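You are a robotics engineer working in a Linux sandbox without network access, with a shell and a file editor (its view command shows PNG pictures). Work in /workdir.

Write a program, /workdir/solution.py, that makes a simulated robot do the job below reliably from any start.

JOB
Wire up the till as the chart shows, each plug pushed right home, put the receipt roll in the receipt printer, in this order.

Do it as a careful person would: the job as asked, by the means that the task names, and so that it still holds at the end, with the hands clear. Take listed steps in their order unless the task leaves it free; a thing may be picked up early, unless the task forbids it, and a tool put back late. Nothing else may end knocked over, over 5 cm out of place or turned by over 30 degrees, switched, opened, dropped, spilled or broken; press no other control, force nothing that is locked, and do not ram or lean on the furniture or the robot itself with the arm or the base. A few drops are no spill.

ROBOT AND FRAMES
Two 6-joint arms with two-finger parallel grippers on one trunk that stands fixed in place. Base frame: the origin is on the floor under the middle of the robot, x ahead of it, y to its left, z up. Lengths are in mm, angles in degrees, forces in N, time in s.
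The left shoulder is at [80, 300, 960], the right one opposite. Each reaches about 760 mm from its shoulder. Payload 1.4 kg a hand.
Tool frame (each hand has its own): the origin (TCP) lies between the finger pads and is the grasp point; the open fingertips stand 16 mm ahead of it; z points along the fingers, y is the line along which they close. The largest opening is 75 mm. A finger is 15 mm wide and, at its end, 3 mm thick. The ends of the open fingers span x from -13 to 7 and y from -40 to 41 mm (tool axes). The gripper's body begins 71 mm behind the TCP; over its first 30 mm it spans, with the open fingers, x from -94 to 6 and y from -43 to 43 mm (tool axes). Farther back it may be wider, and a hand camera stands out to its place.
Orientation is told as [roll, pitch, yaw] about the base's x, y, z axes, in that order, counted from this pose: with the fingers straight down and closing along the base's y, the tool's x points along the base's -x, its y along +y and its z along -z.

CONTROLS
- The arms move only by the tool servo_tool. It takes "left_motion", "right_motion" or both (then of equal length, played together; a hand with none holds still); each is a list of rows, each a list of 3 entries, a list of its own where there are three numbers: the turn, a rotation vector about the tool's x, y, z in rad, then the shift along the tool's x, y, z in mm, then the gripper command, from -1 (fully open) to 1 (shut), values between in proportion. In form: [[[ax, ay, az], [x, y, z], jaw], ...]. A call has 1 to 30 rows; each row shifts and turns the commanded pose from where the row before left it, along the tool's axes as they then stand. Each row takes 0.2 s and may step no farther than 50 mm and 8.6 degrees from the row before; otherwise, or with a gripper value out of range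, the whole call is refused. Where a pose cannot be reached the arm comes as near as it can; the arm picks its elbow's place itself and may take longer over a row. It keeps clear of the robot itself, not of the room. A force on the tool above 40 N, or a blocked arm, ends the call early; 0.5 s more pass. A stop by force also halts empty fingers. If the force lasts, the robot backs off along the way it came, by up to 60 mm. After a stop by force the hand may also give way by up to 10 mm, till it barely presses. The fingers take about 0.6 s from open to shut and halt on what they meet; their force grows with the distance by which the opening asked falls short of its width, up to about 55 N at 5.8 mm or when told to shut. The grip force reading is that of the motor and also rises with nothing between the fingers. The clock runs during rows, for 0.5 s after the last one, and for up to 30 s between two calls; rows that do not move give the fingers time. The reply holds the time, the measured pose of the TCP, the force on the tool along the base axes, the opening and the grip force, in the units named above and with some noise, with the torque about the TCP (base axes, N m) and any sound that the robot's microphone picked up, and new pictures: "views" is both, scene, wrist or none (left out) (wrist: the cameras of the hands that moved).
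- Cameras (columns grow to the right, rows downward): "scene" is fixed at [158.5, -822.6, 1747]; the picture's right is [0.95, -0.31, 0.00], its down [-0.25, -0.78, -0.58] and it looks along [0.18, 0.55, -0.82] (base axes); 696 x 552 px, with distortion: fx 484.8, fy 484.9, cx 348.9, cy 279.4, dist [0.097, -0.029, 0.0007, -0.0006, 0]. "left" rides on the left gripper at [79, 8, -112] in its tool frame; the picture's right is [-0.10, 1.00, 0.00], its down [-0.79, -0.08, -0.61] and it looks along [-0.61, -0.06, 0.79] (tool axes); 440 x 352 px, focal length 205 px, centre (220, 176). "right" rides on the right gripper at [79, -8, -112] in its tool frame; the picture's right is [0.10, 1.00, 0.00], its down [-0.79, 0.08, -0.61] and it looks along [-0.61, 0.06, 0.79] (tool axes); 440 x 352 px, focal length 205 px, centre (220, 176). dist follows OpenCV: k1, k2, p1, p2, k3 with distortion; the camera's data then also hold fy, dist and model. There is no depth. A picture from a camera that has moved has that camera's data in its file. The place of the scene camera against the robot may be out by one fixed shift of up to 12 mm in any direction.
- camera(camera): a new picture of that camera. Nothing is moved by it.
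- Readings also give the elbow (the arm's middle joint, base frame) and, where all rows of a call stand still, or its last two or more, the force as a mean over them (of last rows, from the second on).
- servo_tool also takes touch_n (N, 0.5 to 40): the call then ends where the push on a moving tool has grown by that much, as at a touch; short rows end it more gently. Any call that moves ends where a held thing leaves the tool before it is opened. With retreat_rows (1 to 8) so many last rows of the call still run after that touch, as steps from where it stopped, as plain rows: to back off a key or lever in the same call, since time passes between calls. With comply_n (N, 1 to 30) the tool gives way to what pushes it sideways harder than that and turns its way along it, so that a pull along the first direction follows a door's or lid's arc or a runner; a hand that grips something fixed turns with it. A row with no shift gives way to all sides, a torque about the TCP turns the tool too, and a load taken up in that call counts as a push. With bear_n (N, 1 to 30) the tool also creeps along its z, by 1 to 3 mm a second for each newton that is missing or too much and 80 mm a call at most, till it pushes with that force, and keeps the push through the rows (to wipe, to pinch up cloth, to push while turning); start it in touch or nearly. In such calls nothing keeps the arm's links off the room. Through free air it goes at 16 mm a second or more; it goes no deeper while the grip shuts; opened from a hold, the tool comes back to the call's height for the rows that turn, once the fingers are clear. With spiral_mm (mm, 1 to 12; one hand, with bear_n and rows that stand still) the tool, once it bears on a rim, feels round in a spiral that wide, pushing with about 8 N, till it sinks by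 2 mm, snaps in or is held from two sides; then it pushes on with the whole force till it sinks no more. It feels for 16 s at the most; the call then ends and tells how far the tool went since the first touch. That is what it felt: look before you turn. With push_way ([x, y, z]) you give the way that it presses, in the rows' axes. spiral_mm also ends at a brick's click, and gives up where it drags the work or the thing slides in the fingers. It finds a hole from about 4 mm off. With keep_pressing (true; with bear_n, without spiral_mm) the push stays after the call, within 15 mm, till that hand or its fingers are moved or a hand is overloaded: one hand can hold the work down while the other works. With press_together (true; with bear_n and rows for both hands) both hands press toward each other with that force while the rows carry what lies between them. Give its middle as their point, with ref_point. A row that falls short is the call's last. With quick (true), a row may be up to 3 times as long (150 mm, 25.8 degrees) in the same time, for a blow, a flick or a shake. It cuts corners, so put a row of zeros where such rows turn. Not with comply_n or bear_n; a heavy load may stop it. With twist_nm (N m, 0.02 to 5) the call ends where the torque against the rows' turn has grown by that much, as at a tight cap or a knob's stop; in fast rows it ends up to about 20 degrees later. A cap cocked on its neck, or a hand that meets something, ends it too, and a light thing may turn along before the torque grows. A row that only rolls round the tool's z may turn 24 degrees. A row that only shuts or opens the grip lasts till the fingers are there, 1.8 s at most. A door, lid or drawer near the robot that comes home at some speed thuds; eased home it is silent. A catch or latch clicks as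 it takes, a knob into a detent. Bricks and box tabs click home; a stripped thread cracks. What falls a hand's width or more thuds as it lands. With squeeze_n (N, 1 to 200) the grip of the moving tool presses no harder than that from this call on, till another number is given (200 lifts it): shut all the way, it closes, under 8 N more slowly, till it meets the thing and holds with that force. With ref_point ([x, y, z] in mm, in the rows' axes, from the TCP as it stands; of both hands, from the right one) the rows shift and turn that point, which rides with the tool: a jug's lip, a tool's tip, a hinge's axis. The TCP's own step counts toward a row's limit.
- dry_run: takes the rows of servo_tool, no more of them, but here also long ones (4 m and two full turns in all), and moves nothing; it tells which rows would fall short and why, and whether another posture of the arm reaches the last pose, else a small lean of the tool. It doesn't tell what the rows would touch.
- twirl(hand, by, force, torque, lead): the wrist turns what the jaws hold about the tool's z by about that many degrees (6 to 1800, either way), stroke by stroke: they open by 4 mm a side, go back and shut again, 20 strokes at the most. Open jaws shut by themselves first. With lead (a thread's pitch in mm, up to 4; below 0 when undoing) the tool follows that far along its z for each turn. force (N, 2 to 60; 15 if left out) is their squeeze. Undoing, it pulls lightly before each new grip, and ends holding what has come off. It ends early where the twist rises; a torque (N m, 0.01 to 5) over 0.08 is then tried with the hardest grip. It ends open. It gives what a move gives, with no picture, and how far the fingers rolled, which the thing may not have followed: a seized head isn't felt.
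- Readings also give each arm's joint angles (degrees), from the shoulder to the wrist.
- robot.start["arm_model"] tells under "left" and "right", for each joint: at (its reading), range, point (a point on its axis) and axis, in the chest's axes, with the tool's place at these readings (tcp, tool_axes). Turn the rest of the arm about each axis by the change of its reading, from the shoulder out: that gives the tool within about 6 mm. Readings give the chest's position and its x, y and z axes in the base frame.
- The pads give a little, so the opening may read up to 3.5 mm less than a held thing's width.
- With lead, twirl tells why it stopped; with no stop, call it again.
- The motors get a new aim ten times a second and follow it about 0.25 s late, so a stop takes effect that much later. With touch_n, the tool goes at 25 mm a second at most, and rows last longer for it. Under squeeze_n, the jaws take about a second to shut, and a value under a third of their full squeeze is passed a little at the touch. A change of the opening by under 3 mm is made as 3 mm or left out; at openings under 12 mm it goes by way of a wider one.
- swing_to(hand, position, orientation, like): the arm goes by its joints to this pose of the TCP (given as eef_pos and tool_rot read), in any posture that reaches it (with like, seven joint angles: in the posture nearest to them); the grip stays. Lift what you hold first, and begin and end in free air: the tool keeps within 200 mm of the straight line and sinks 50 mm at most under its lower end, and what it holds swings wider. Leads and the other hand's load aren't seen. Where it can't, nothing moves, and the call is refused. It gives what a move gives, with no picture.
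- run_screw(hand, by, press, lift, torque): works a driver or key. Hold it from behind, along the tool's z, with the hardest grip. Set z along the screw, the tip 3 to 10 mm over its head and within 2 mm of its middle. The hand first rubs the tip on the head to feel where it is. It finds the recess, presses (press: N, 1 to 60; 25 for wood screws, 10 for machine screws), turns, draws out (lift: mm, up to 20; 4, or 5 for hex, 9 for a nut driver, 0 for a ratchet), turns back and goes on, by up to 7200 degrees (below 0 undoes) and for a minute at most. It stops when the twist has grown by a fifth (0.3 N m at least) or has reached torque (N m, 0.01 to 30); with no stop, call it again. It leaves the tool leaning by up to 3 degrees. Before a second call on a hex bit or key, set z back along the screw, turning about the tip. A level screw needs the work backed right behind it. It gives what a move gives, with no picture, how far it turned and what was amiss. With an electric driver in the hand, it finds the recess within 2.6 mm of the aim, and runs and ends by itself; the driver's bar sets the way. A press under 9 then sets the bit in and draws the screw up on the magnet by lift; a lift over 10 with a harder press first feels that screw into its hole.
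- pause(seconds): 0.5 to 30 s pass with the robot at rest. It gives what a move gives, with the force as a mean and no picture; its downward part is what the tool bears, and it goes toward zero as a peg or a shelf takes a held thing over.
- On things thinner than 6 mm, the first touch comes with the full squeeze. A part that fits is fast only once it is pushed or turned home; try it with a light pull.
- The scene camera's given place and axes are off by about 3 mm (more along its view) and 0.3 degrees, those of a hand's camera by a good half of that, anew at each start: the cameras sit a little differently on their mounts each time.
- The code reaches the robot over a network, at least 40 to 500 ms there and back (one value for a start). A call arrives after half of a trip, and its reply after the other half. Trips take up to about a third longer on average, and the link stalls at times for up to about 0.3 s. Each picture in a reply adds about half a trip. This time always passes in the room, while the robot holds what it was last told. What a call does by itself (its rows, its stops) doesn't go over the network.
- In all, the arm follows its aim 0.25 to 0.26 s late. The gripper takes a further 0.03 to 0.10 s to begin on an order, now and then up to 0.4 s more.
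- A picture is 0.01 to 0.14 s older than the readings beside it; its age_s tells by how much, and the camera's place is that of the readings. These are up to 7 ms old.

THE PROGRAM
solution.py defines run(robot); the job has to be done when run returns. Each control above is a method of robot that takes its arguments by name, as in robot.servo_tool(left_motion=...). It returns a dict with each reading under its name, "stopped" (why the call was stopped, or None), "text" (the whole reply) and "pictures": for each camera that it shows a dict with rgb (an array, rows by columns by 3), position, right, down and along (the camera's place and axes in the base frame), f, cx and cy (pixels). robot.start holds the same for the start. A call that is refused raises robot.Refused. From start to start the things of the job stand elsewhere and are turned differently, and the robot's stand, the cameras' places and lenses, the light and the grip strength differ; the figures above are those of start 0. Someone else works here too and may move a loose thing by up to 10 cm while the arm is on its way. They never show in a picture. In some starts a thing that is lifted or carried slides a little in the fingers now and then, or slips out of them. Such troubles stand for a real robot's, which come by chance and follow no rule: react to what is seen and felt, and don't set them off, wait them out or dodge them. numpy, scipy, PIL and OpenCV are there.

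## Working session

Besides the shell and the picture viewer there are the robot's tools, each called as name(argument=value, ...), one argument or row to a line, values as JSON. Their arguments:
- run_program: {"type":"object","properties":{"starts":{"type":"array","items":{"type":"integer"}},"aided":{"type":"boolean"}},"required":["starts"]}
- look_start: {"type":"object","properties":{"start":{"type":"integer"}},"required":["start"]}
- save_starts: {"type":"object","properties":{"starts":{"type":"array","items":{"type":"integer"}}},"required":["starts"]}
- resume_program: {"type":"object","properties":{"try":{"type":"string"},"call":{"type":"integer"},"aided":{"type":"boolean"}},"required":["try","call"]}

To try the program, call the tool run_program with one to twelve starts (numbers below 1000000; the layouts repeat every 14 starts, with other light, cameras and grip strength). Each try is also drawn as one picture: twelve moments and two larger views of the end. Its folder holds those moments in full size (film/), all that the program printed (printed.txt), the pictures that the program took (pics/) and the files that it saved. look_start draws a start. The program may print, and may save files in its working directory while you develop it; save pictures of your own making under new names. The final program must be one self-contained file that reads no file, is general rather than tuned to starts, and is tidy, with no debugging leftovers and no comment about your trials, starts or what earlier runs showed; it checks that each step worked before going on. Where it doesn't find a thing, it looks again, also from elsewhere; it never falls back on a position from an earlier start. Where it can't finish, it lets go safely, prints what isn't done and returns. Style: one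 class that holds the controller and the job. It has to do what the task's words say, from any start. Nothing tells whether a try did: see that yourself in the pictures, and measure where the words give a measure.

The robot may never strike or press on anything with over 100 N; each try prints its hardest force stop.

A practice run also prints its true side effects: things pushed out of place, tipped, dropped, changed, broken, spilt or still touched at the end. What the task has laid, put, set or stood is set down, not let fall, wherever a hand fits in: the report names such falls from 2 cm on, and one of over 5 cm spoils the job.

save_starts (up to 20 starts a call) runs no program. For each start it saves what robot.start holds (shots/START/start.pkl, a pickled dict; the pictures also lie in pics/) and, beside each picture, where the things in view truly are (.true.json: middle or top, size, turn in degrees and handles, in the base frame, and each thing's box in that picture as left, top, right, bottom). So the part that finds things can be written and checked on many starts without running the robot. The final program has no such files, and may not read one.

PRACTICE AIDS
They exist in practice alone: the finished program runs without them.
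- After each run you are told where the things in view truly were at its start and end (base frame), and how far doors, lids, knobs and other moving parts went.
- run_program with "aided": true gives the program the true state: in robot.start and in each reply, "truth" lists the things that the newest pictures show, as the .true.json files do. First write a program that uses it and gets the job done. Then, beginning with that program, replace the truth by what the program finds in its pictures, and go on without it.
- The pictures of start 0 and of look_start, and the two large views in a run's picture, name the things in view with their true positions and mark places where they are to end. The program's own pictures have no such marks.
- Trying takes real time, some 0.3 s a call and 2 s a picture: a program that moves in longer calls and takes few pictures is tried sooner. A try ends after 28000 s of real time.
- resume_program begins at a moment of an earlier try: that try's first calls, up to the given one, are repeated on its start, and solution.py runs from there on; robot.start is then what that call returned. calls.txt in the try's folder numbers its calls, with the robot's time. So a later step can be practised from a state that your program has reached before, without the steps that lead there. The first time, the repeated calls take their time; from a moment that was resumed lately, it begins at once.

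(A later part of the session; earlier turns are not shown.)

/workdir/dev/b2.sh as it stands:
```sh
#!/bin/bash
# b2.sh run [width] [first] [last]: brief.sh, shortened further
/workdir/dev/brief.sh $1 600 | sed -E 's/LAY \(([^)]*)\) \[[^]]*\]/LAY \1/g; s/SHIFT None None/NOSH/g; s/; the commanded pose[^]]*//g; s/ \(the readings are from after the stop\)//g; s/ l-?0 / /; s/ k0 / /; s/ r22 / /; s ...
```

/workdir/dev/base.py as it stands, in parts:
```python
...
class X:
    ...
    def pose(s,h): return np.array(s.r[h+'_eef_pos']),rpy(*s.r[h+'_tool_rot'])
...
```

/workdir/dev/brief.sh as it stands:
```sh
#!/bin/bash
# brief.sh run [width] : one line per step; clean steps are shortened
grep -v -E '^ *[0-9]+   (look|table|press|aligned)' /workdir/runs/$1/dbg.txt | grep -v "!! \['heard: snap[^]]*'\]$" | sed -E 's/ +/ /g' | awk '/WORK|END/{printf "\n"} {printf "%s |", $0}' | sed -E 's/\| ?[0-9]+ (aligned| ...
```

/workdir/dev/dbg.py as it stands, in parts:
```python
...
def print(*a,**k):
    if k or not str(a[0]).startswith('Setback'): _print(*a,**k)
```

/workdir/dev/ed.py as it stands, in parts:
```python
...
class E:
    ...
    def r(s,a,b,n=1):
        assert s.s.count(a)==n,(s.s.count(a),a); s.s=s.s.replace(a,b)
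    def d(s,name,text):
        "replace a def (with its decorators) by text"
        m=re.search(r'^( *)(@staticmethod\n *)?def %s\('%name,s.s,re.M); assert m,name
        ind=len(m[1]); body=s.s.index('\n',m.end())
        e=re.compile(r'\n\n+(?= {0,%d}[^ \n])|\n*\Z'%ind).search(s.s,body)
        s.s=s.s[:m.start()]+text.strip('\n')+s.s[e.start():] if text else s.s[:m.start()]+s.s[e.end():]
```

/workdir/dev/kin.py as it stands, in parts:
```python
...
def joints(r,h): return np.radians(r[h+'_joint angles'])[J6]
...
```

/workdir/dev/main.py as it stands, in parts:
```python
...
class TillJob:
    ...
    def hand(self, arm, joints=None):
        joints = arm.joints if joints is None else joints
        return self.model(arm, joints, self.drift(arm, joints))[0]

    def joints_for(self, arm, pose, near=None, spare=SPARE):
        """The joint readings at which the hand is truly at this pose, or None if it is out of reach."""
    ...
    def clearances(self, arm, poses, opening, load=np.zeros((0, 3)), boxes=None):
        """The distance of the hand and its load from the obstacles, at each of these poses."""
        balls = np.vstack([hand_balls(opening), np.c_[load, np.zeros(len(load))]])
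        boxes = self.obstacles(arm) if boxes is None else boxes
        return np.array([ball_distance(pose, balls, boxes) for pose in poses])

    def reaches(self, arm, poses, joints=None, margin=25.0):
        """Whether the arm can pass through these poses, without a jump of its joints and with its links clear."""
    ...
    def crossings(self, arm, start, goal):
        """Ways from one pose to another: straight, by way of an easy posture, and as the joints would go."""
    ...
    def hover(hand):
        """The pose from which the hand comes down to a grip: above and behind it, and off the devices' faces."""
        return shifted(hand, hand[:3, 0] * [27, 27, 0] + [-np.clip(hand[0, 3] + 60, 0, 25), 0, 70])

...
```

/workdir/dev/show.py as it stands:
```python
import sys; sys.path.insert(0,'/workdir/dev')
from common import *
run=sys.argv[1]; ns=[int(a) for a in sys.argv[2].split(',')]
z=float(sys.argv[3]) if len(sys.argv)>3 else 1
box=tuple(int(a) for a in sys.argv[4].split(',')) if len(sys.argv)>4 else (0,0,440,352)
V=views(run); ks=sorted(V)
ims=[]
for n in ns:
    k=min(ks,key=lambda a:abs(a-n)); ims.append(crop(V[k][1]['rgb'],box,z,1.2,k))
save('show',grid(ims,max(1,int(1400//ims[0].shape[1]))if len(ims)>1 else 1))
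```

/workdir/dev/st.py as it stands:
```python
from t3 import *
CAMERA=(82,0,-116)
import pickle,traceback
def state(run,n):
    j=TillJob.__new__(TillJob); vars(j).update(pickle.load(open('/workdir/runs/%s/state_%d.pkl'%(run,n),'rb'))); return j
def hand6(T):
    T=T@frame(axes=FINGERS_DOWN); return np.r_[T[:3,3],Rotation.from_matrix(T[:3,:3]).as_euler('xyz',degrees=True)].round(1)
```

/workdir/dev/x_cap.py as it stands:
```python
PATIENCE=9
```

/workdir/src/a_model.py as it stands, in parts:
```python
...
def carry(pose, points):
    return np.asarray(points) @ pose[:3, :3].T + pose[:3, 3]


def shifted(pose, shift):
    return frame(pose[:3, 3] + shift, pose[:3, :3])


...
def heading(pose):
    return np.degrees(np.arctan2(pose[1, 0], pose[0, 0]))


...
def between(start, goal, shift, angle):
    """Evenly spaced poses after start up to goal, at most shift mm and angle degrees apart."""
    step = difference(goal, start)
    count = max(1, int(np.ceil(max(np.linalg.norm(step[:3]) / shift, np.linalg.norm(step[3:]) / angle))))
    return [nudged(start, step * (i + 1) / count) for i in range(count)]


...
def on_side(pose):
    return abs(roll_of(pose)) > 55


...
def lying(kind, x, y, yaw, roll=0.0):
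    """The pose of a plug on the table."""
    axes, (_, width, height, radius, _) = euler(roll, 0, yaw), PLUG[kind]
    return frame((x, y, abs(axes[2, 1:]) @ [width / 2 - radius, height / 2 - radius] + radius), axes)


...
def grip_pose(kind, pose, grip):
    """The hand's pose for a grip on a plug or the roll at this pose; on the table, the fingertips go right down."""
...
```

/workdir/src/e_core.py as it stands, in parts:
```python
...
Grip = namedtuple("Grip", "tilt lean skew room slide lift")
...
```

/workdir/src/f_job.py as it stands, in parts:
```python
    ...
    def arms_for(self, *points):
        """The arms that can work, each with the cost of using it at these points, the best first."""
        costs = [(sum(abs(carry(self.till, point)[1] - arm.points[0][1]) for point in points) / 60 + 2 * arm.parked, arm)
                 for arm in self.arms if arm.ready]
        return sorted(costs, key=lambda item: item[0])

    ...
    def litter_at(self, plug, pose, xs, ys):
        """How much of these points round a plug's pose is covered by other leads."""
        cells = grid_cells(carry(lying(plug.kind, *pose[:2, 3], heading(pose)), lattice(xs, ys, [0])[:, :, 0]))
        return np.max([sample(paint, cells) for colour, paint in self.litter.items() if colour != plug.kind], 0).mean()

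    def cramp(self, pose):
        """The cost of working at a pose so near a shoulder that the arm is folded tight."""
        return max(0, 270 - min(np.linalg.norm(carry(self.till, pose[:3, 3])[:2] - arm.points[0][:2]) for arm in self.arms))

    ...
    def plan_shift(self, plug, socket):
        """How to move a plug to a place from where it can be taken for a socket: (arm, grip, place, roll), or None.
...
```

View /workdir/pics/show.png

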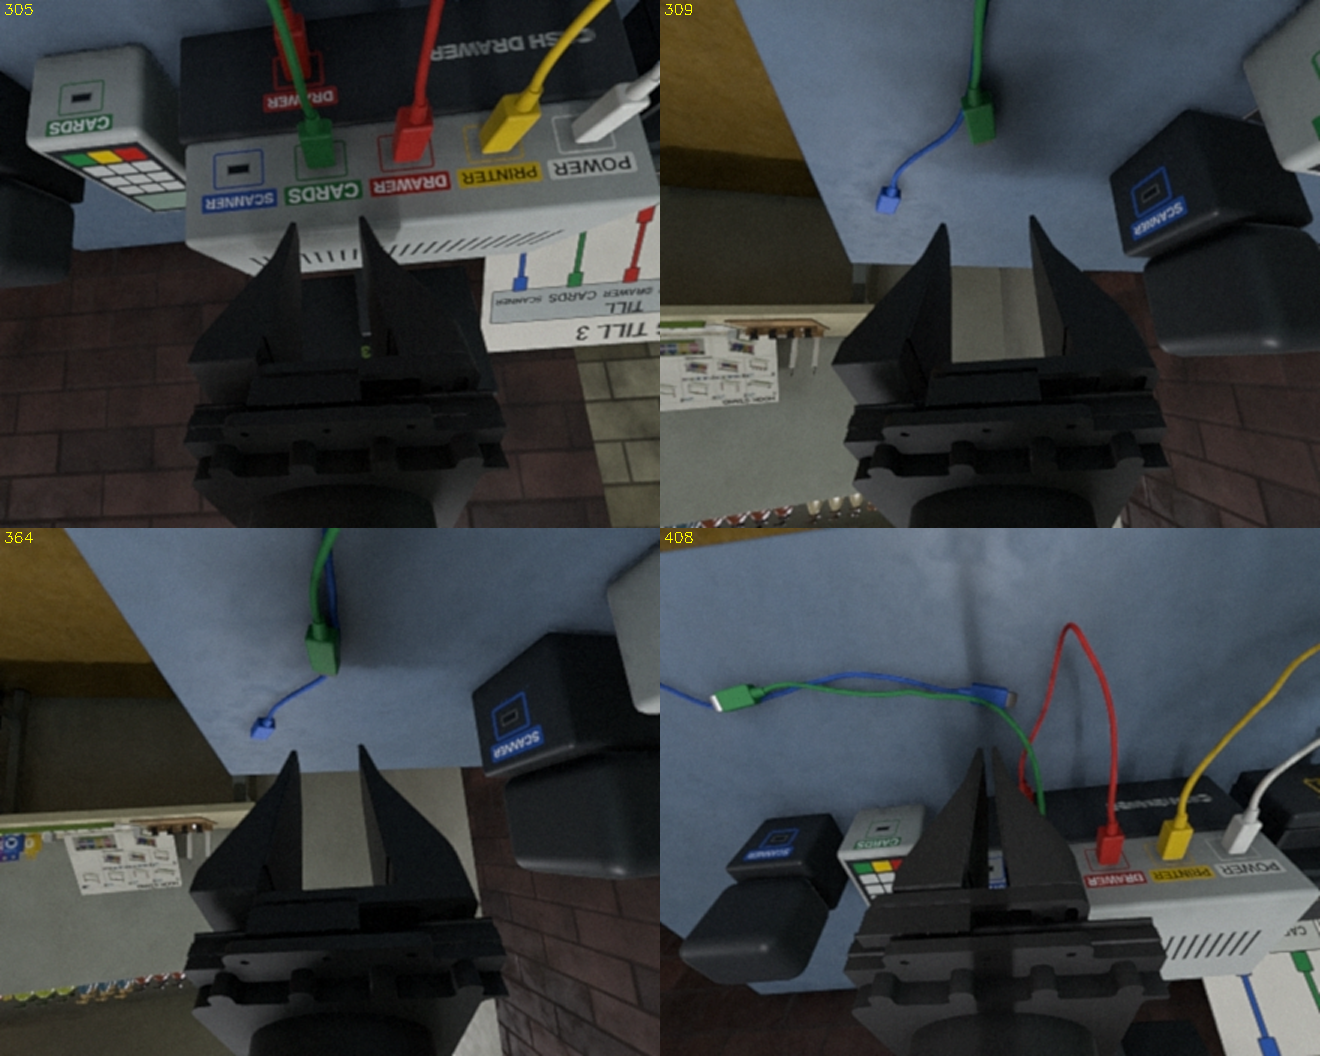

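```bash
cd /workdir && cat > /tmp/e3.py <<'E'
import sys; sys.path.insert(0,'/workdir/dev')
from ed import E
with E('src/e_core.py') as e:
    e.r('''class Setback(''','''BY_THE_CORD = -45  # the slide of a grip on the cord behind a plug


class Setback(''')
    e.r('''(-3, -7))]]


BY_THE''','''(-3, -7))]]
BY_THE''')
with E('src/f_job.py') as e:
    e.r('''        for colour, paint in paints.items():
            self.litter[colour][shown] = paint[shown] > 0.5
''','''        for colour, paint in paints.items():
            others = np.max([other for other in paints.values() if other is not paint], 0)
            bare = shown & ((cv2.dilate(others, np.ones((5, 5))) < 0.5) | (paint > 0.5))  # no other lead can hide it there
            self.litter[colour][bare] = paint[bare] > 0.5
''')
    e.r("(-135, -150, -110, -166), (0, 50, 100)","(-135, -150, -110, -166, -185), (0, 50, 100)")
    e.r("150 * self.litter_at(far, place, np.r_[-40:41:8], np.r_[-24:25:4])","litter")
    e.r('''            cost = (abs(x + 135) / 8''','''            litter = sum(100 * self.litter_at(far, place, np.r_[-40:41:8], np.r_[-wide:wide + 1:3]) for wide in (21, 39))
            cost = (abs(x + 135) / 8''')
    e.r('''        ways = sorted(((arm_cost + cost, arm, grip) for arm_cost, arm in self.arms_for(plug.pose[:3, 3])
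''','''        if not on_side(plug.pose):  # the cord may be in reach where the plug is not
            options += [(20 + abs(skew) / 5, Grip(tilt, 0, skew, 14, BY_THE_CORD, 0))
                        for tilt, skew in product((35, 50), (0, 20, -20))]
        ways = sorted(((arm_cost + cost, arm, grip) for arm_cost, arm in self.arms_for(plug.pose[:3, 3])
''')
    e.r('''            if not squarely and arm.width > min(width, height) - 2:
''','''            if not squarely and arm.width > (2.5 if grip.slide == BY_THE_CORD else min(width, height) - 2):
''')
E
python /tmp/e3.py && ./build.sh x_cap.py && ls runs/032_start{9,37}/state_*.pkl | tr '\n' ' ' | sed 's/runs.032_start//g; s/state_//g; s/.pkl//g'; cd dev; cat > q9.py <<'E'
from st import *
def g4(g): return '(t%g l%.0f k%g r%g s%g u%g)'%tuple(g)
for x,y,h in ((-178,-523,-101),(-158,-519,-121),(-150,-512,-121),(-71,-483,-172),(-42,-471,7),(-148,-432,-56)):
    j=state('032_start9',520); j.boldness=0
    p=SimpleNamespace(kind='blue',pose=lying('blue',x,y,h),socket=None,share=1,fresh=True)
    j.plugs=[p for p in j.plugs if p.kind!='blue']+[p]; t=time.time(); r=j.plan_shift(p,'till SCANNER'); print(x,y,h,r and (r[0].name,g4(r[1]),r[2][:2,3].round(),heading(r[2]).round()),round(time.time()-t))
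E
OMP_NUM_THREADS=1 python q9.py
```

```text
37/196 37/353 37/409 37/418 37/545 37/561 37/568 37/572 37/579 37/603 37/622 37/623 9/110 9/22 9/272 9/379 9/393 9/520 -178 -523 -101 ('left', '(t50 l0 k20 r14 s-45 u0)', array([-178., -493.]), np.float64(-101.0)) 8
-158 -519 -121 ('left', '(t50 l0 k20 r14 s-45 u0)', array([-183., -489.]), np.float64(-121.0)) 7
-150 -512 -121 ('left', '(t50 l0 k20 r14 s-45 u0)', array([-175., -482.]), np.float64(-121.0)) 7
-71 -483 -172 None 17
-42 -471 7 None 3
-148 -432 -56 ('left', '(t35 l0 k0 r22 s0 u0)', array([-148., -432.]), np.float64(-56.0)) 2
```

```bash
cd /workdir && cat > /tmp/e4.py <<'E'
import sys; sys.path.insert(0,'/workdir/dev')
from ed import E
with E('src/f_job.py') as e:
    e.d('cramp','''    def strain(self, pose):
        """The cost of working at a pose where the nearer arm is folded tight or stretched far."""
        reach = min(np.linalg.norm(carry(self.till, pose[:3, 3])[:2] - arm.points[0][:2]) for arm in self.arms)
        return max(0, 270 - reach, 0.7 * (reach - 570))
''')
    e.r("self.cramp(","self.strain(",2)
E
python /tmp/e4.py && ./build.sh x_cap.py && cd dev && OMP_NUM_THREADS=1 python q9.py | head -3; (OMP_NUM_THREADS=1 python fake.py 0 1 2 3 4 5 6 > /tmp/f1.txt 2>&1 & OMP_NUM_THREADS=1 python fake.py 7 8 10 11 12 13 > /tmp/f2.txt 2>&1; wait); cat /tmp/f1.txt /tmp/f2.txt | sed -E 's/\[z[0-9]+ y-?[0-9]+\] //g; s/\([^)]*\)//g' | cut -c1-200
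```

```text
-178 -523 -101 ('left', '(t50 l0 k20 r14 s-45 u0)', array([-195., -433.]), np.float64(-101.0)) 6
-158 -519 -121 ('left', '(t50 l0 k20 r14 s-45 u0)', array([-195., -459.]), np.float64(-121.0)) 7
-150 -512 -121 ('left', '(t35 l34 k0 r12 s0 u0)', array([-195., -422.]), np.float64(-121.0)) 6
0 22 l SHIFT l >-150,-62 r | l >-185,12 r | r >-135,-411 r | r >-135,-556 r | r SHIFT r >-150,-658 r |
1 19 l >-185,-93 r | l >-185,12 l | r >-135,-411 r | r >-135,-556 r | r SHIFT r >-135,-666 r |
2 15 l >-135,-121 r | l >-185,12 l | r SHIFT r >-135,-411 r | r >-135,-556 r | r >-135,-666 r |
3 14 l >-135,-121 r | l >-185,12 l | r SHIFT r >-135,-411 r | r >-135,-556 r | r >-135,-666 r |
4 15 l >-185,-93 r | l >-185,12 l | r SHIFT r >-135,-411 r | r >-135,-556 r | r >-135,-666 r |
5 17 l >-185,-93 r | r >-185,12 l | r >-135,-411 r | r >-135,-556 r | r >-135,-666 r |
6 15 l SHIFT r >-135,-121 r | l >-185,12 l | r >-135,-411 r | r >-135,-556 r | r >-135,-666 r |
7 15 r >-135,-121 r | l >-185,12 l | r SHIFT r >-135,-411 r | r >-135,-556 r | r >-135,-666 r |
8 13 l >-135,-121 r | l >-185,12 l | r SHIFT r >-135,-411 r | r >-135,-556 r | r >-135,-666 r |
10 12 l >-150,-112 r | l >-185,12 l | r >-135,-411 r | r >-135,-556 r | r >-135,-666 r |
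11 14 l >-135,-121 l | l >-185,12 l | r >-135,-411 r | r >-135,-556 r | r SHIFT r >-135,-666 r |
12 14 l >-135,-121 l | l >-185,12 l | r >-135,-411 r | r >-135,-556 r | r SHIFT r >-135,-666 r |
13 16 l SHIFT r >-135,-121 r | l >-185,12 l | r >-135,-411 r | r >-135,-556 r | r >-135,-666 r |
```

run_program(
  starts=[9,37,51,79],
  aided=true,
)

```text
start 9: the program ran to its end; ended at 1774 s after 607 calls; force stops 3, the hardest at 40 N; side effects: none; picture: runs/033_start9/film.png
truly, at the start (base frame, mm): white lead middle [303.0, 418.0, 744.0]; white plug middle [393.0, 269.0, 746.0], turned -146.0 degrees; white plug middle [222.0, 572.0, 746.0], turned 30.0 degrees; yellow lead middle [284.0, 453.0, 743.0]; yellow plug middle [433.0, 362.0, 747.0], turned -122.0 degrees; yellow plug middle [136.0, 546.0, 747.0], turned 55.0 degrees; red lead middle [571.0, 170.0, 743.0]; red plug middle [447.0, 295.0, 747.0], turned 45.0 degrees; red plug middle [694.0, 46.0, 747.0], turned -135.0 degrees; green lead middle [472.0, 138.0, 743.0]; green plug middle [339.0, 250.0, 745.0], turned 50.0 degrees; green plug middle [605.0, 27.0, 745.0], turned -130.0 degrees; blue lead middle [573.0, 72.0, 743.0]; blue plug middle [471.0, 214.0, 745.0], turned 34.0 degrees; blue plug middle [664.0, -74.0, 745.0], turned -146.0 degrees; receipt roll middle [159.0, 619.0, 769.0], turned 45.0 degrees
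truly, at the end (base frame, mm): white lead middle [278.0, 446.0, 797.0]; white plug middle [408.0, 408.0, 844.0], turned -45.0 degrees; white plug middle [243.0, 575.0, 770.0], turned -45.0 degrees; yellow lead middle [319.0, 384.0, 795.0]; yellow plug middle [446.0, 375.0, 843.0], turned -45.0 degrees; yellow plug middle [318.0, 502.0, 780.0], turned -45.0 degrees; red lead middle [430.0, 260.0, 792.0]; red plug middle [481.0, 340.0, 843.0], turned -45.0 degrees; red plug middle [523.0, 297.0, 780.0], turned -45.0 degrees; green lead middle [501.0, 194.0, 804.0]; green plug middle [624.0, 194.0, 780.0], turned -46.0 degrees; green plug middle [515.0, 303.0, 843.0], turned -45.0 degrees; blue lead middle [509.0, 136.0, 784.0]; blue plug middle [551.0, 268.0, 843.0], turned -45.0 degrees; receipt roll middle [158.0, 620.0, 769.0], turned -137.0 degrees; receipt printer top [368.0, 552.0, 780.0], turned -45.0 degrees
Not done: no plug is home in the scanner socket; the roll is not in the printer.

start 37: the program ran to its end; ended at 2509 s after 867 calls; force stops 1, the hardest at 40 N; side effects: none; picture: runs/033_start37/film.png
truly, at the start (base frame, mm): white lead middle [303.0, 418.0, 744.0]; white plug middle [393.0, 269.0, 746.0], turned -146.0 degrees; yellow lead middle [284.0, 453.0, 743.0]; yellow plug middle [433.0, 362.0, 747.0], turned -122.0 degrees; yellow plug middle [136.0, 546.0, 747.0], turned 55.0 degrees; red lead middle [571.0, 170.0, 743.0]; red plug middle [447.0, 295.0, 747.0], turned 45.0 degrees; red plug middle [694.0, 46.0, 747.0], turned -135.0 degrees; green lead middle [472.0, 138.0, 743.0]; green plug middle [339.0, 250.0, 745.0], turned 50.0 degrees; green plug middle [605.0, 27.0, 745.0], turned -130.0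 degrees; blue lead middle [573.0, 72.0, 743.0]; blue plug middle [471.0, 214.0, 745.0], turned 34.0 degrees; blue plug middle [664.0, -74.0, 745.0], turned -146.0 degrees; receipt roll middle [159.0, 619.0, 769.0], turned 45.0 degrees
truly, at the end (base frame, mm): white lead middle [374.0, 367.0, 777.0]; white plug middle [409.0, 409.0, 842.0], turned 42.0 degrees; white plug middle [360.0, 291.0, 747.0], turned -95.0 degrees; yellow lead middle [321.0, 398.0, 796.0]; yellow plug middle [446.0, 375.0, 843.0], turned -45.0 degrees; yellow plug middle [318.0, 503.0, 780.0], turned -45.0 degrees; red lead middle [428.0, 262.0, 793.0]; red plug middle [481.0, 340.0, 843.0], turned -45.0 degrees; red plug middle [524.0, 297.0, 780.0], turned -45.0 degrees; green lead middle [501.0, 196.0, 799.0]; green plug middle [625.0, 194.0, 780.0], turned -45.0 degrees; green plug middle [515.0, 303.0, 843.0], turned -45.0 degrees; blue lead middle [590.0, -3.0, 741.0]; blue plug middle [533.0, -74.0, 620.0], turned 141.0 degrees; blue plug middle [702.0, 116.0, 780.0], turned -46.0 degrees; receipt roll middle [158.0, 621.0, 769.0], turned -139.0 degrees
Not done: no plug is home in the power supply socket; no plug is home in the till SCANNER socket; the roll is not in the printer.

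start 51: the program ran to its end; ended at 2910 s after 1041 calls; force stops 0; side effects: none; picture: runs/033_start51/film.png
truly, at the start (base frame, mm): white lead middle [303.0, 418.0, 744.0]; white plug middle [393.0, 269.0, 746.0], turned -146.0 degrees; white plug middle [222.0, 572.0, 746.0], turned 30.0 degrees; yellow lead middle [284.0, 453.0, 743.0]; yellow plug middle [433.0, 362.0, 747.0], turned -122.0 degrees; yellow plug middle [136.0, 546.0, 747.0], turned 55.0 degrees; red lead middle [571.0, 170.0, 743.0]; red plug middle [447.0, 295.0, 747.0], turned 45.0 degrees; red plug middle [694.0, 46.0, 747.0], turned -135.0 degrees; green lead middle [472.0, 138.0, 743.0]; green plug middle [339.0, 250.0, 745.0], turned 50.0 degrees; green plug middle [605.0, 27.0, 745.0], turned -130.0 degrees; blue lead middle [573.0, 72.0, 743.0]; blue plug middle [471.0, 214.0, 745.0], turned 34.0 degrees; blue plug middle [664.0, -74.0, 745.0], turned -146.0 degrees; receipt roll middle [159.0, 619.0, 769.0], turned 45.0 degrees
truly, at the end (base frame, mm): white lead middle [279.0, 447.0, 798.0]; white plug middle [409.0, 409.0, 843.0], turned -45.0 degrees; white plug middle [243.0, 575.0, 771.0], turned -108.0 degrees; yellow lead middle [319.0, 383.0, 795.0]; yellow plug middle [446.0, 375.0, 843.0], turned -45.0 degrees; yellow plug middle [319.0, 502.0, 780.0], turned -44.0 degrees; red lead middle [434.0, 256.0, 789.0]; red plug middle [481.0, 340.0, 843.0], turned -45.0 degrees; red plug middle [523.0, 297.0, 780.0], turned -45.0 degrees; green lead middle [501.0, 197.0, 798.0]; green plug middle [625.0, 193.0, 780.0], turned -45.0 degrees; green plug middle [515.0, 303.0, 843.0], turned -45.0 degrees; blue lead middle [586.0, 2.0,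 741.0]; blue plug middle [530.0, -67.0, 619.0], turned 145.0 degrees; blue plug middle [701.0, 116.0, 780.0], turned -48.0 degrees; receipt roll middle [159.0, 619.0, 769.0], turned 45.0 degrees
Not done: no plug is home in the till SCANNER socket; the roll is not in the printer.

start 79: the program ran to its end; ended at 4135 s after 1404 calls; force stops 2, the hardest at 40 N; side effects: none; picture: runs/033_start79/film.png
truly, at the start (base frame, mm): white lead middle [303.0, 418.0, 744.0]; white plug middle [393.0, 269.0, 746.0], turned -146.0 degrees; white plug middle [222.0, 572.0, 746.0], turned 30.0 degrees; yellow lead middle [284.0, 453.0, 743.0]; yellow plug middle [433.0, 362.0, 747.0], turned -122.0 degrees; yellow plug middle [136.0, 546.0, 747.0], turned 55.0 degrees; red lead middle [571.0, 170.0, 743.0]; red plug middle [447.0, 295.0, 747.0], turned 45.0 degrees; red plug middle [694.0, 46.0, 747.0], turned -135.0 degrees; green lead middle [472.0, 138.0, 743.0]; green plug middle [339.0, 250.0, 745.0], turned 50.0 degrees; green plug middle [605.0, 27.0, 745.0], turned -130.0 degrees; blue lead middle [573.0, 72.0, 743.0]; blue plug middle [471.0, 214.0, 745.0], turned 34.0 degrees; blue plug middle [664.0, -74.0, 745.0], turned -146.0 degrees; receipt roll middle [159.0, 619.0, 769.0], turned 45.0 degrees
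truly, at the end (base frame, mm): white lead middle [206.0, 452.0, 747.0]; white plug middle [325.0, 383.0, 746.0], turned -97.0 degrees; white plug middle [243.0, 575.0, 769.0], turned -45.0 degrees; yellow lead middle [391.0, 279.0, 768.0]; yellow plug middle [445.0, 375.0, 843.0], turned -45.0 degrees; yellow plug middle [421.0, 256.0, 750.0], turned -61.0 degrees; red lead middle [439.0, 251.0, 789.0]; red plug middle [481.0, 340.0, 843.0], turned -45.0 degrees; red plug middle [524.0, 297.0, 780.0], turned -45.0 degrees; green lead middle [502.0, 200.0, 791.0]; green plug middle [515.0, 303.0, 843.0], turned -45.0 degrees; green plug middle [625.0, 194.0, 780.0], turned -45.0 degrees; blue lead middle [551.0, 65.0, 743.0]; blue plug middle [469.0, 216.0, 745.0], turned 21.0 degrees; blue plug middle [676.0, -53.0, 745.0], turned -116.0 degrees; receipt roll middle [155.0, 621.0, 769.0], turned -116.0 degrees
Not done: no plug is home in the receipt printer socket; no plug is home in the till POWER socket; no plug is home in the scanner socket; no plug is home in the till SCANNER socket; the roll is not in the printer.
```

```bash
cd /workdir && cat > dev/b3.sh <<'E'
#!/bin/bash
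# b3.sh run [width] [first] [last]: b2.sh without the clean steps
/workdir/dev/b2.sh $1 400 1 200 | grep -v -E "^ ?[0-9]+ [A-Za-z ]+: [lr] [a-z]+ \([^)]*\) +(\([^)]*\) )?w[0-9.]+ (LAY [^A-Z]*)?(<posture> )?HOME$" | sed -E 's/ : ([lr]) (yellow|white|red|green|blue)/ \1/; s/power supply/psu/; s/card reader/cr/; s/SHIFT /SH/g; s/ [5-9]\//\//g; s/the fingers //; s/\) 0( |$)/)\1/g; s/(NOSH )+/NOSH /g' | cut -c1-${2:-130} | sed -n "${3:-1},${4:-25}p"
E
chmod +x dev/b3.sh; for r in 9 37 51 79; do echo == $r; dev/b3.sh 033_start$r 125 1 20; done
```

```text
== 9
 20 printer l (-102 303/101) (t14 s-15) SB has moved
 22 printer l (-111 291/99) (t14 s-15) w14.9 LAY -135 -121/-70 M HOME
 66 PRINTER l (-127 -131/-73) (t43 k12 s-3) w14.9 HOME SH(-70 277/75)
 90 psu l (-28 277/15) (t35 k-20 r14 s-45) SB is not where it was SH(-78 277/-14)
 97 psu l (-28 277/16) (t35 k-20 r14 s-45) SB is not where it was SH(-77 277/-15)
 104 psu l (-27 277/15) (t35 k-20 r14 s-45) < 40 N> w3.1 SH(-70 253/-30)
 120 psu l (-76 283/0) (t35 k-20 r14 s-45) SB missed SH(-100 343/-4)
 135 psu l (-75 283/-4) (t35 k-20 r14 s-45) SB is not where it was SH(-99 343/-4)
 142 psu l (-74 283/-4) (t35 k-20 r14 s-45) SB missed SH(-93 342/-6)
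 155 psu l (-68 282/-6) (t35 k-20 r14 s-45) w3.1
 169 psu l (-89 355/13) (t27 k-12 s-10) w12.0 LAY -110 -30/-70 M M HOME
 238 POWER l (-166 -18/-80) (t43 k-12 s-3) SB lies tipped
 240 POWER l (-169 -22/-83)R-18 (t43 l-9 k-12 s-3) < 40 N> w11.8 HOME
 267 drawer l (-70 -461/-87) (t48.5 s-10) w14.9 LAY -185 -383/-70 HOME SH(-195 -380/-115)
 299 DRAWER l (-171 -410/-85) (t35 r12 s0 u7.7) w14.6
 316 DRAWER l (-198 -387/-99)  w14.9 HOME SH(-189 -379/-84)
 343 cr l (-139 -409/-84) (t35 s0 u6.05) < 40 N> w15.8
 390 cr l (-182 -378/-90)  w15.6 HOME SH(-195 -402/-101)
 419 scanner l (-174 -522/-101) (t50 r14 s-45) SB missed SH(-173 -402/-73)
 433 scanner l (-173 -522/-103) (t50 r14 s-45) SB missed SH(-195 -404/-76)
== 37
 20 printer l (-109 291/100) (t14 s-15) w15.0 LAY -135 -121/-70 M HOME
 64 PRINTER l (-127 -134/-76)  w15.0 HOME NOSH SH(-70 236/-78) NOSH SH(-70 236/-76)
 90 psu l (-165 56/-76) (t0 k-20 s0) w12.0
 104 psu l (-66 214/-18) (t20 s-13) w12.0 LAY -135 -16/-70 HOME SH(-80 228/-80)
 135 POWER l (-180 18/-80) (t0 s0) w12.0
 150 POWER l (-56 232/-52) (t43 k12 r12 s-10) w12.0 <pop'> HOME OUT out 3.30 0.51 SH(-195 -164/-127)
 194 psu l (-212 16/173) (t0 k200 s0) w12.0 SH(-195 -151/-140)
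 208 psu l (-180 -151/-140) (t20 k180 s0) SB lies tipped
 210 psu l (-184 -151 11/-138)R-32 (t27 l-16 k-12 s-10) w12.0 <pop'> M M M M M M SB did not go into the power supply socket O
 327 psu l (-172 -113/-90) (t35 s-3) w12.0 LAY -110 -30/-70 <blocked (outside)> <blocked (outside)> < 40 N> M !! ['th
 398 psu l (-64 253/-30) (t43 l-1 k12 s1) SB has moved
 400 psu l (-73 251 11/-7)P9 (t14 s-15) SB lies tipped
 402 psu l (-70 250/-6) (t35 s-3) w12.0 LAY -110 -30/-70 SB sits askew in SH(-70 250/-7)
 420 POWER l (-66 250/-7)R-28 (t20 l-18 r12 s0) SB lies tipped
 422 POWER l (-68 251 10/-6)R38 (t27 l22 k-12 r12 s-10) w12.0 LAY -185 -224/-70 HOME
 454 drawer l (-70 -462/-88) (t48.5 s-10) w14.7 LAY -185 -383/-70 HOME SH(-195 -404/-110)
 487 DRAWER l (-172 -404/-80) (t35 s0 u7.7) w14.7
 504 DRAWER l (-195 -404/-103)  w15.0 HOME SH(-164 -385/-87)
 527 cr l (-139 -415/-87) (t35 s0 u6.05) w15.9
 570 cr l (-186 -365/-90) (t43 k-12 s-3) w15.9 SB sits askew in the fingers
== 51
 20 printer l (-105 301/101) (t14 s-15) w15.0 LAY -135 -121/-70 HOME SH(-114 -123/-96)
 51 PRINTER l (-89 -123/-66) (t20 s0 u7.7) w14.4
 68 PRINTER l (-111 -121/-79)  w15.0 HOME SH(-108 -134/-16)
 94 psu l (-158 -44/-16) (t20 s0) w12.0
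 145 POWER l (-133 -7/-74) (t43 k-12 s-3) SB lies tipped
 147 POWER l (-133 -12/-78)P9 (t35 s-3) SB lies tipped
 149 POWER l (-133 -11/-74) (t43 k-12 s-10) SB lies tipped
 151 POWER l (-134 -14/-76)R-24 (t43 l-15 k-12 r12 s-7) w12.0 HOME
 208 DRAWER l (-91 -414/-61)  w15.2 HOME SH(-173 -380/-84)
 232 cr l (-148 -410/-84) (t35 s0 u6.05) w15.8
 248 cr l (-173 -382/-82)  w15.8 LAY -185 -373/-70 HOME SH(-180 -393/-110) 145.00
 277 cr r (-205 -333/-80)R86 (t0 l-10 k180 r12 s0) SB there is no free way SH(-180 -393/-110) 145.00
 279 cr r (-205 -333/-80)R86 (t0 l-10 k180 s0) SB there is no free way SH(-180 -393/-110) 145.00
 279 cr r (-205 -333/-80)R86 (t0 l-10 k180 s0) SB there is no free way SH(-180 -393/-110) 145.00
 279 cr r (-205 -333/-80)R86 (t0 l-10 k180 r12 s0) SB there is no free way
 279 cr l (-16 -150 103/0)  w16.0 <pop'> LAY -185 -373/-70 HOME
 328 cr l (-187 -373/-90) (t48.5 s-3) w16.0 HOME SH(-178 -404/-73)
 353 scanner l (-178 -524/-103) (t50 r14 s-45) SB missed SH(-195 -404/-96)
 366 scanner l (-173 -524/-96) (t50 k20 r14 s-45) SB missed SH(-195 -402/-81)
 379 scanner l (-159 -522/-81) (t50 k20 r14 s-45) SB missed SH(-175 -399/-73)
== 79
 20 printer l (-108 299/101) (t14 s-15) w15.1 LAY -135 -121/-70 M <blocked> M M HOME
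 90 PRINTER l (-136 -128/-73)  w15.1 HOME NOSH SH(-70 246/-36) NOSH SH(-156 -144/-69)
 117 psu l (-131 36/-69) (t0 s0 u7.15) w12.0 <pop'> OUT out 2.51 0.93 out 2.05 0.82 out 2.35 1.00
 143 check l (-18 -50 103/0)  w15.1 <blocked> M <pop'> HOME SH(-81 20/60)
 180 printer l (-131 20/60) (t20 s0 u7.7) w14.8
 194 printer l (-83 24/42) (t14 s-15) w15.0 HOME NOSH SH(-70 258/54)
 218 psu l (-61 198/54)R-23 (t0 l-18 k20 s0) SB lies tipped NOSH SH(-70 226/58)
 220 psu l (-64 196/58) (t0 r12 s0) w12.0
 234 psu l (-71 227/61) (t20 k12 r12 s-13) w12.1 LAY -110 -30/-70 M M HOME SH(-70 212/-53)
 296 POWER l (-130 2/-53) (t20 s0 u7.15) w11.8 <pop'> out 2.05 0.73 out 2.31 0.80 OUT NOSH
 326 PRINTER l (-16 130 40/0) (t14 s-15) w15.0 <pop'> LAY -135 -121/-70 <blocked> M HOME
 379 PRINTER l (-103 -41/-50)  w15.0 HOME SH(-70 242/-16)
 403 POWER l (-75 152/-16) (t20 l-10 k-20 s0 u7.15) w12.4 <pop'> OUT out 2.62 0.90 out 3.62 0.95
 430 check l (-18 -50 103/0)  w15.0 M <pop'> HOME
 467 printer l (-52 98/-39) (t14 k-12 s-15) w15.0 HOME SH(-70 253/-11)
 494 POWER l (-69 163/-11) (t20 l-10 k-20 s0 u7.15) w12.4 <pop'> OUT out 3.53 0.67 out 5.00 0.75 out 2.42 0.67
 522 check l (-18 -50 103/0)  w15.1 <blocked> M <pop'> HOME
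 560 printer l (-65 119/-47) (t14 k-12 s-15) SB has moved
 562 printer l (-51 109/-29) (t14 l-9 k-12 s-15) < 40 N> w15.5 <blocked> M <blocked> M <blocked> M !! ['stopped in row 12 (le
 665 printer l (-76 52/-50) (t14 k-12 s-15) SB lies tipped
```

```bash
cd /workdir && grep -h "fingers missed a blue" runs/033_start{9,51}/dbg.txt | cut -c1-90 | head -8; dev/b3.sh 033_start51 125 21 40;  dev/b3.sh 033_start9 125 21 32; python dev/show.py 033_start9 424,429,431 1.5 110,60,330,260
```

```text
 429 SETBACK scanner : the fingers missed a blue plug [0.0, 3.4]
 441 SETBACK scanner : the fingers missed a blue plug [0.7, 3.4]
 456 SETBACK scanner : the fingers missed a blue plug [0.0, 3.4]
 469 SETBACK scanner : the fingers missed a blue plug [1.2, 3.4]
 483 SETBACK scanner : the fingers missed a blue plug [0.0, 3.4]
 498 SETBACK scanner : the fingers missed a blue plug [0.0, 3.4]
 513 SETBACK scanner : the fingers missed a blue plug [0.0, 3.4]
 526 SETBACK scanner : the fingers missed a blue plug [1.9, 3.4]
 392 scanner l (-150 -519/-73) (t50 k20 r14 s-45) SB missed
 405 scanner l (-144 -511/-63) (t48.5 l-9 s-7) SB missed
 420 scanner l (-144 -510/-63) (t48.5 k-12 s-10) w15.8 LAY -185 -423/-70 M M HOME
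 474 scanner l (-16 -200 103/0) (t48.5 l-30 s-3) SB missed
 484 scanner l (-16 -200 103/0) (t48.5 l-30 s-3) w18.8 <pop'> HOME NOSH
 540 SCANNER l (-16 -415 40/0) (t48.5 l-30 s-3) w18.6 <pop'> LAY -185 -423/-70 HOME
 594 scanner l (-16 -200 103/0) (t48.5 l-30 s-3) w18.8 <pop'> HOME NOSH
 651 SCANNER l (-16 -415 40/0) (t48.5 l-30 s-3) SB missed <posture> SH(-195 -419/-111)
 674 SCANNER l (-138 -419/9)R34 (t35 l-10 k-20 r12 s0) SB is not where it was NOSH
 688 SCANNER l (-16 -415 40/0) (t48.5 l-30 s-3) w18.8 <pop'> LAY -185 -423/-70 HOME
 736 scanner l (-16 -200 103/0) (t48.5 l-30 s-3) SB missed
 747 scanner l (-16 -200 103/0) (t55 l-30 s-3) w18.8 <pop'> HOME SH(-195 -378/-178)
 800 SCANNER r (-154 -438/-178)R-30 (t35 l26 k160 s0) SB is not where it was NOSH
 816 SCANNER l (-16 -415 40/0) (t55 l-30 s-3) w18.8 <pop'> LAY -185 -423/-70 HOME
 874 scanner l (-16 -200 103/0) (t48.5 l-30 s-3) w18.8 <pop'> HOME
 936 SCANNER l (-16 -415 40/0) (t55 l-30 s-3) w18.8 <pop'> LAY -185 -423/-70 HOME
 996 scanner l (-16 -200 103/0) (t48.5 l-30 s-3) w18.8 |1009 <pop'> HOME
1041 END 2909.40 real 1764 cpu 331 {'psu': 1, 'POWER': 3, 'cr': 6, 'green': 1, 'scanner': 8, 'SCANNER': 9, 'blue': 5}
 445 scanner l (-170 -524/-106) (t50 r14 s-45) SB missed SH(-195 -404/-75)
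 460 scanner l (-170 -524/-105) (t50 k20 r14 s-45) SB missed SH(-184 -398/-94)
 473 scanner l (-159 -518/-94) (t50 k20 r14 s-45) SB missed
 487 scanner l (-145 -513/-80) (t48.5 l-9 k12 r12 s-10) SB missed
 502 scanner l (-145 -513/-82) (t48.5 l9 r12 s-10) SB missed SH(-169 -395/-83)
 517 scanner l (-144 -515/-83) (t50 k20 r14 s-45) SB missed SH(-181 -392/-72)
 530 SCANNER l (-131 -512/-72) (t50 k20 r14 s-45) SB missed
 544 SCANNER l (-131 -511/-72) (t48.5 l-9 k12 s-10) w15.8 SB there is no free way
 607 END 1773.50 real 1145 cpu 283 {'printer': 1, 'psu': 7, 'POWER': 1, 'cr': 1, 'scanner': 9, 'SCANNER': 2}
```

View /workdir/pics/show.png

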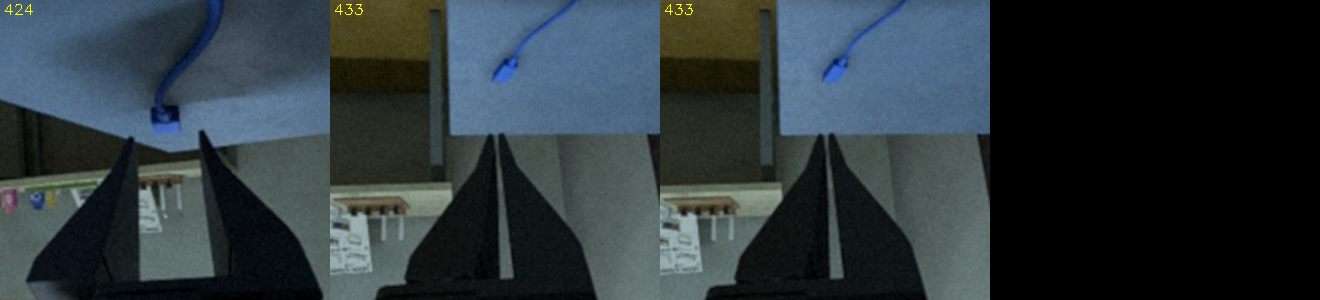

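```bash
cd /workdir/dev && cat > w9.py <<'E'
from st import *
j=state('033_start51',279); j.boldness=0; a=j.arms[1]
p=[p for p in j.plugs if p.kind=='green' and not p.socket][0]
goal=j.hover(grip_pose('green',p.pose,Grip(0,-10,180,22,0,0))); start=j.hand(a)
print(hand6(start),a.joints.round(),hand6(goal),j.joints_for(a,goal).round(),'left',hand6(j.hand(j.arms[0])),j.arms[0].parked, (j.arms[0].rest-j.arms[0].joints).round())
up,over=(shifted(q,[0,0,max(0,130-q[2,3])]) for q in (start,goal))
for c in j.crossings(a,up,over):
    st=[start,*c,goal]; way=[q for x,y in zip(st,st[1:]) for q in between(x,y,30,6)]; q=a.joints
    for k,w in enumerate(way):
        if not j.reaches(a,[w],q,0): print('fails at',k,len(way),hand6(w),q.round(),j.joints_for(a,w,q)); break
        q=j.joints_for(a,w,q)
    print(j.clearances(a,way,40).min())
E
OMP_NUM_THREADS=1 python w9.py
```

```text
[-834.  -605.5  244.1   -0.3   -0.5  -47.2] [-51.  27.  70.  82.  90. -53.] [-202.2 -358.3   88.9  -10.     0.   100. ] [  38.   69.   32.   69.   87. -111.] left [ 29.2 182.3 195.4  -0.5  -0.1 -46.8] True [ 0.  0. -1.  0.  0. -0.]
fails at 25 28 [-202.2 -358.3  130.   -10.     0.   100. ] [  37.   60.   39.   71.   88. -106.] None
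73.89223137816575
fails at 36 39 [-202.2 -358.3  130.   -10.     0.   100. ] [  38.   63.   34.   72.   87. -106.] None
73.89223137816575
```

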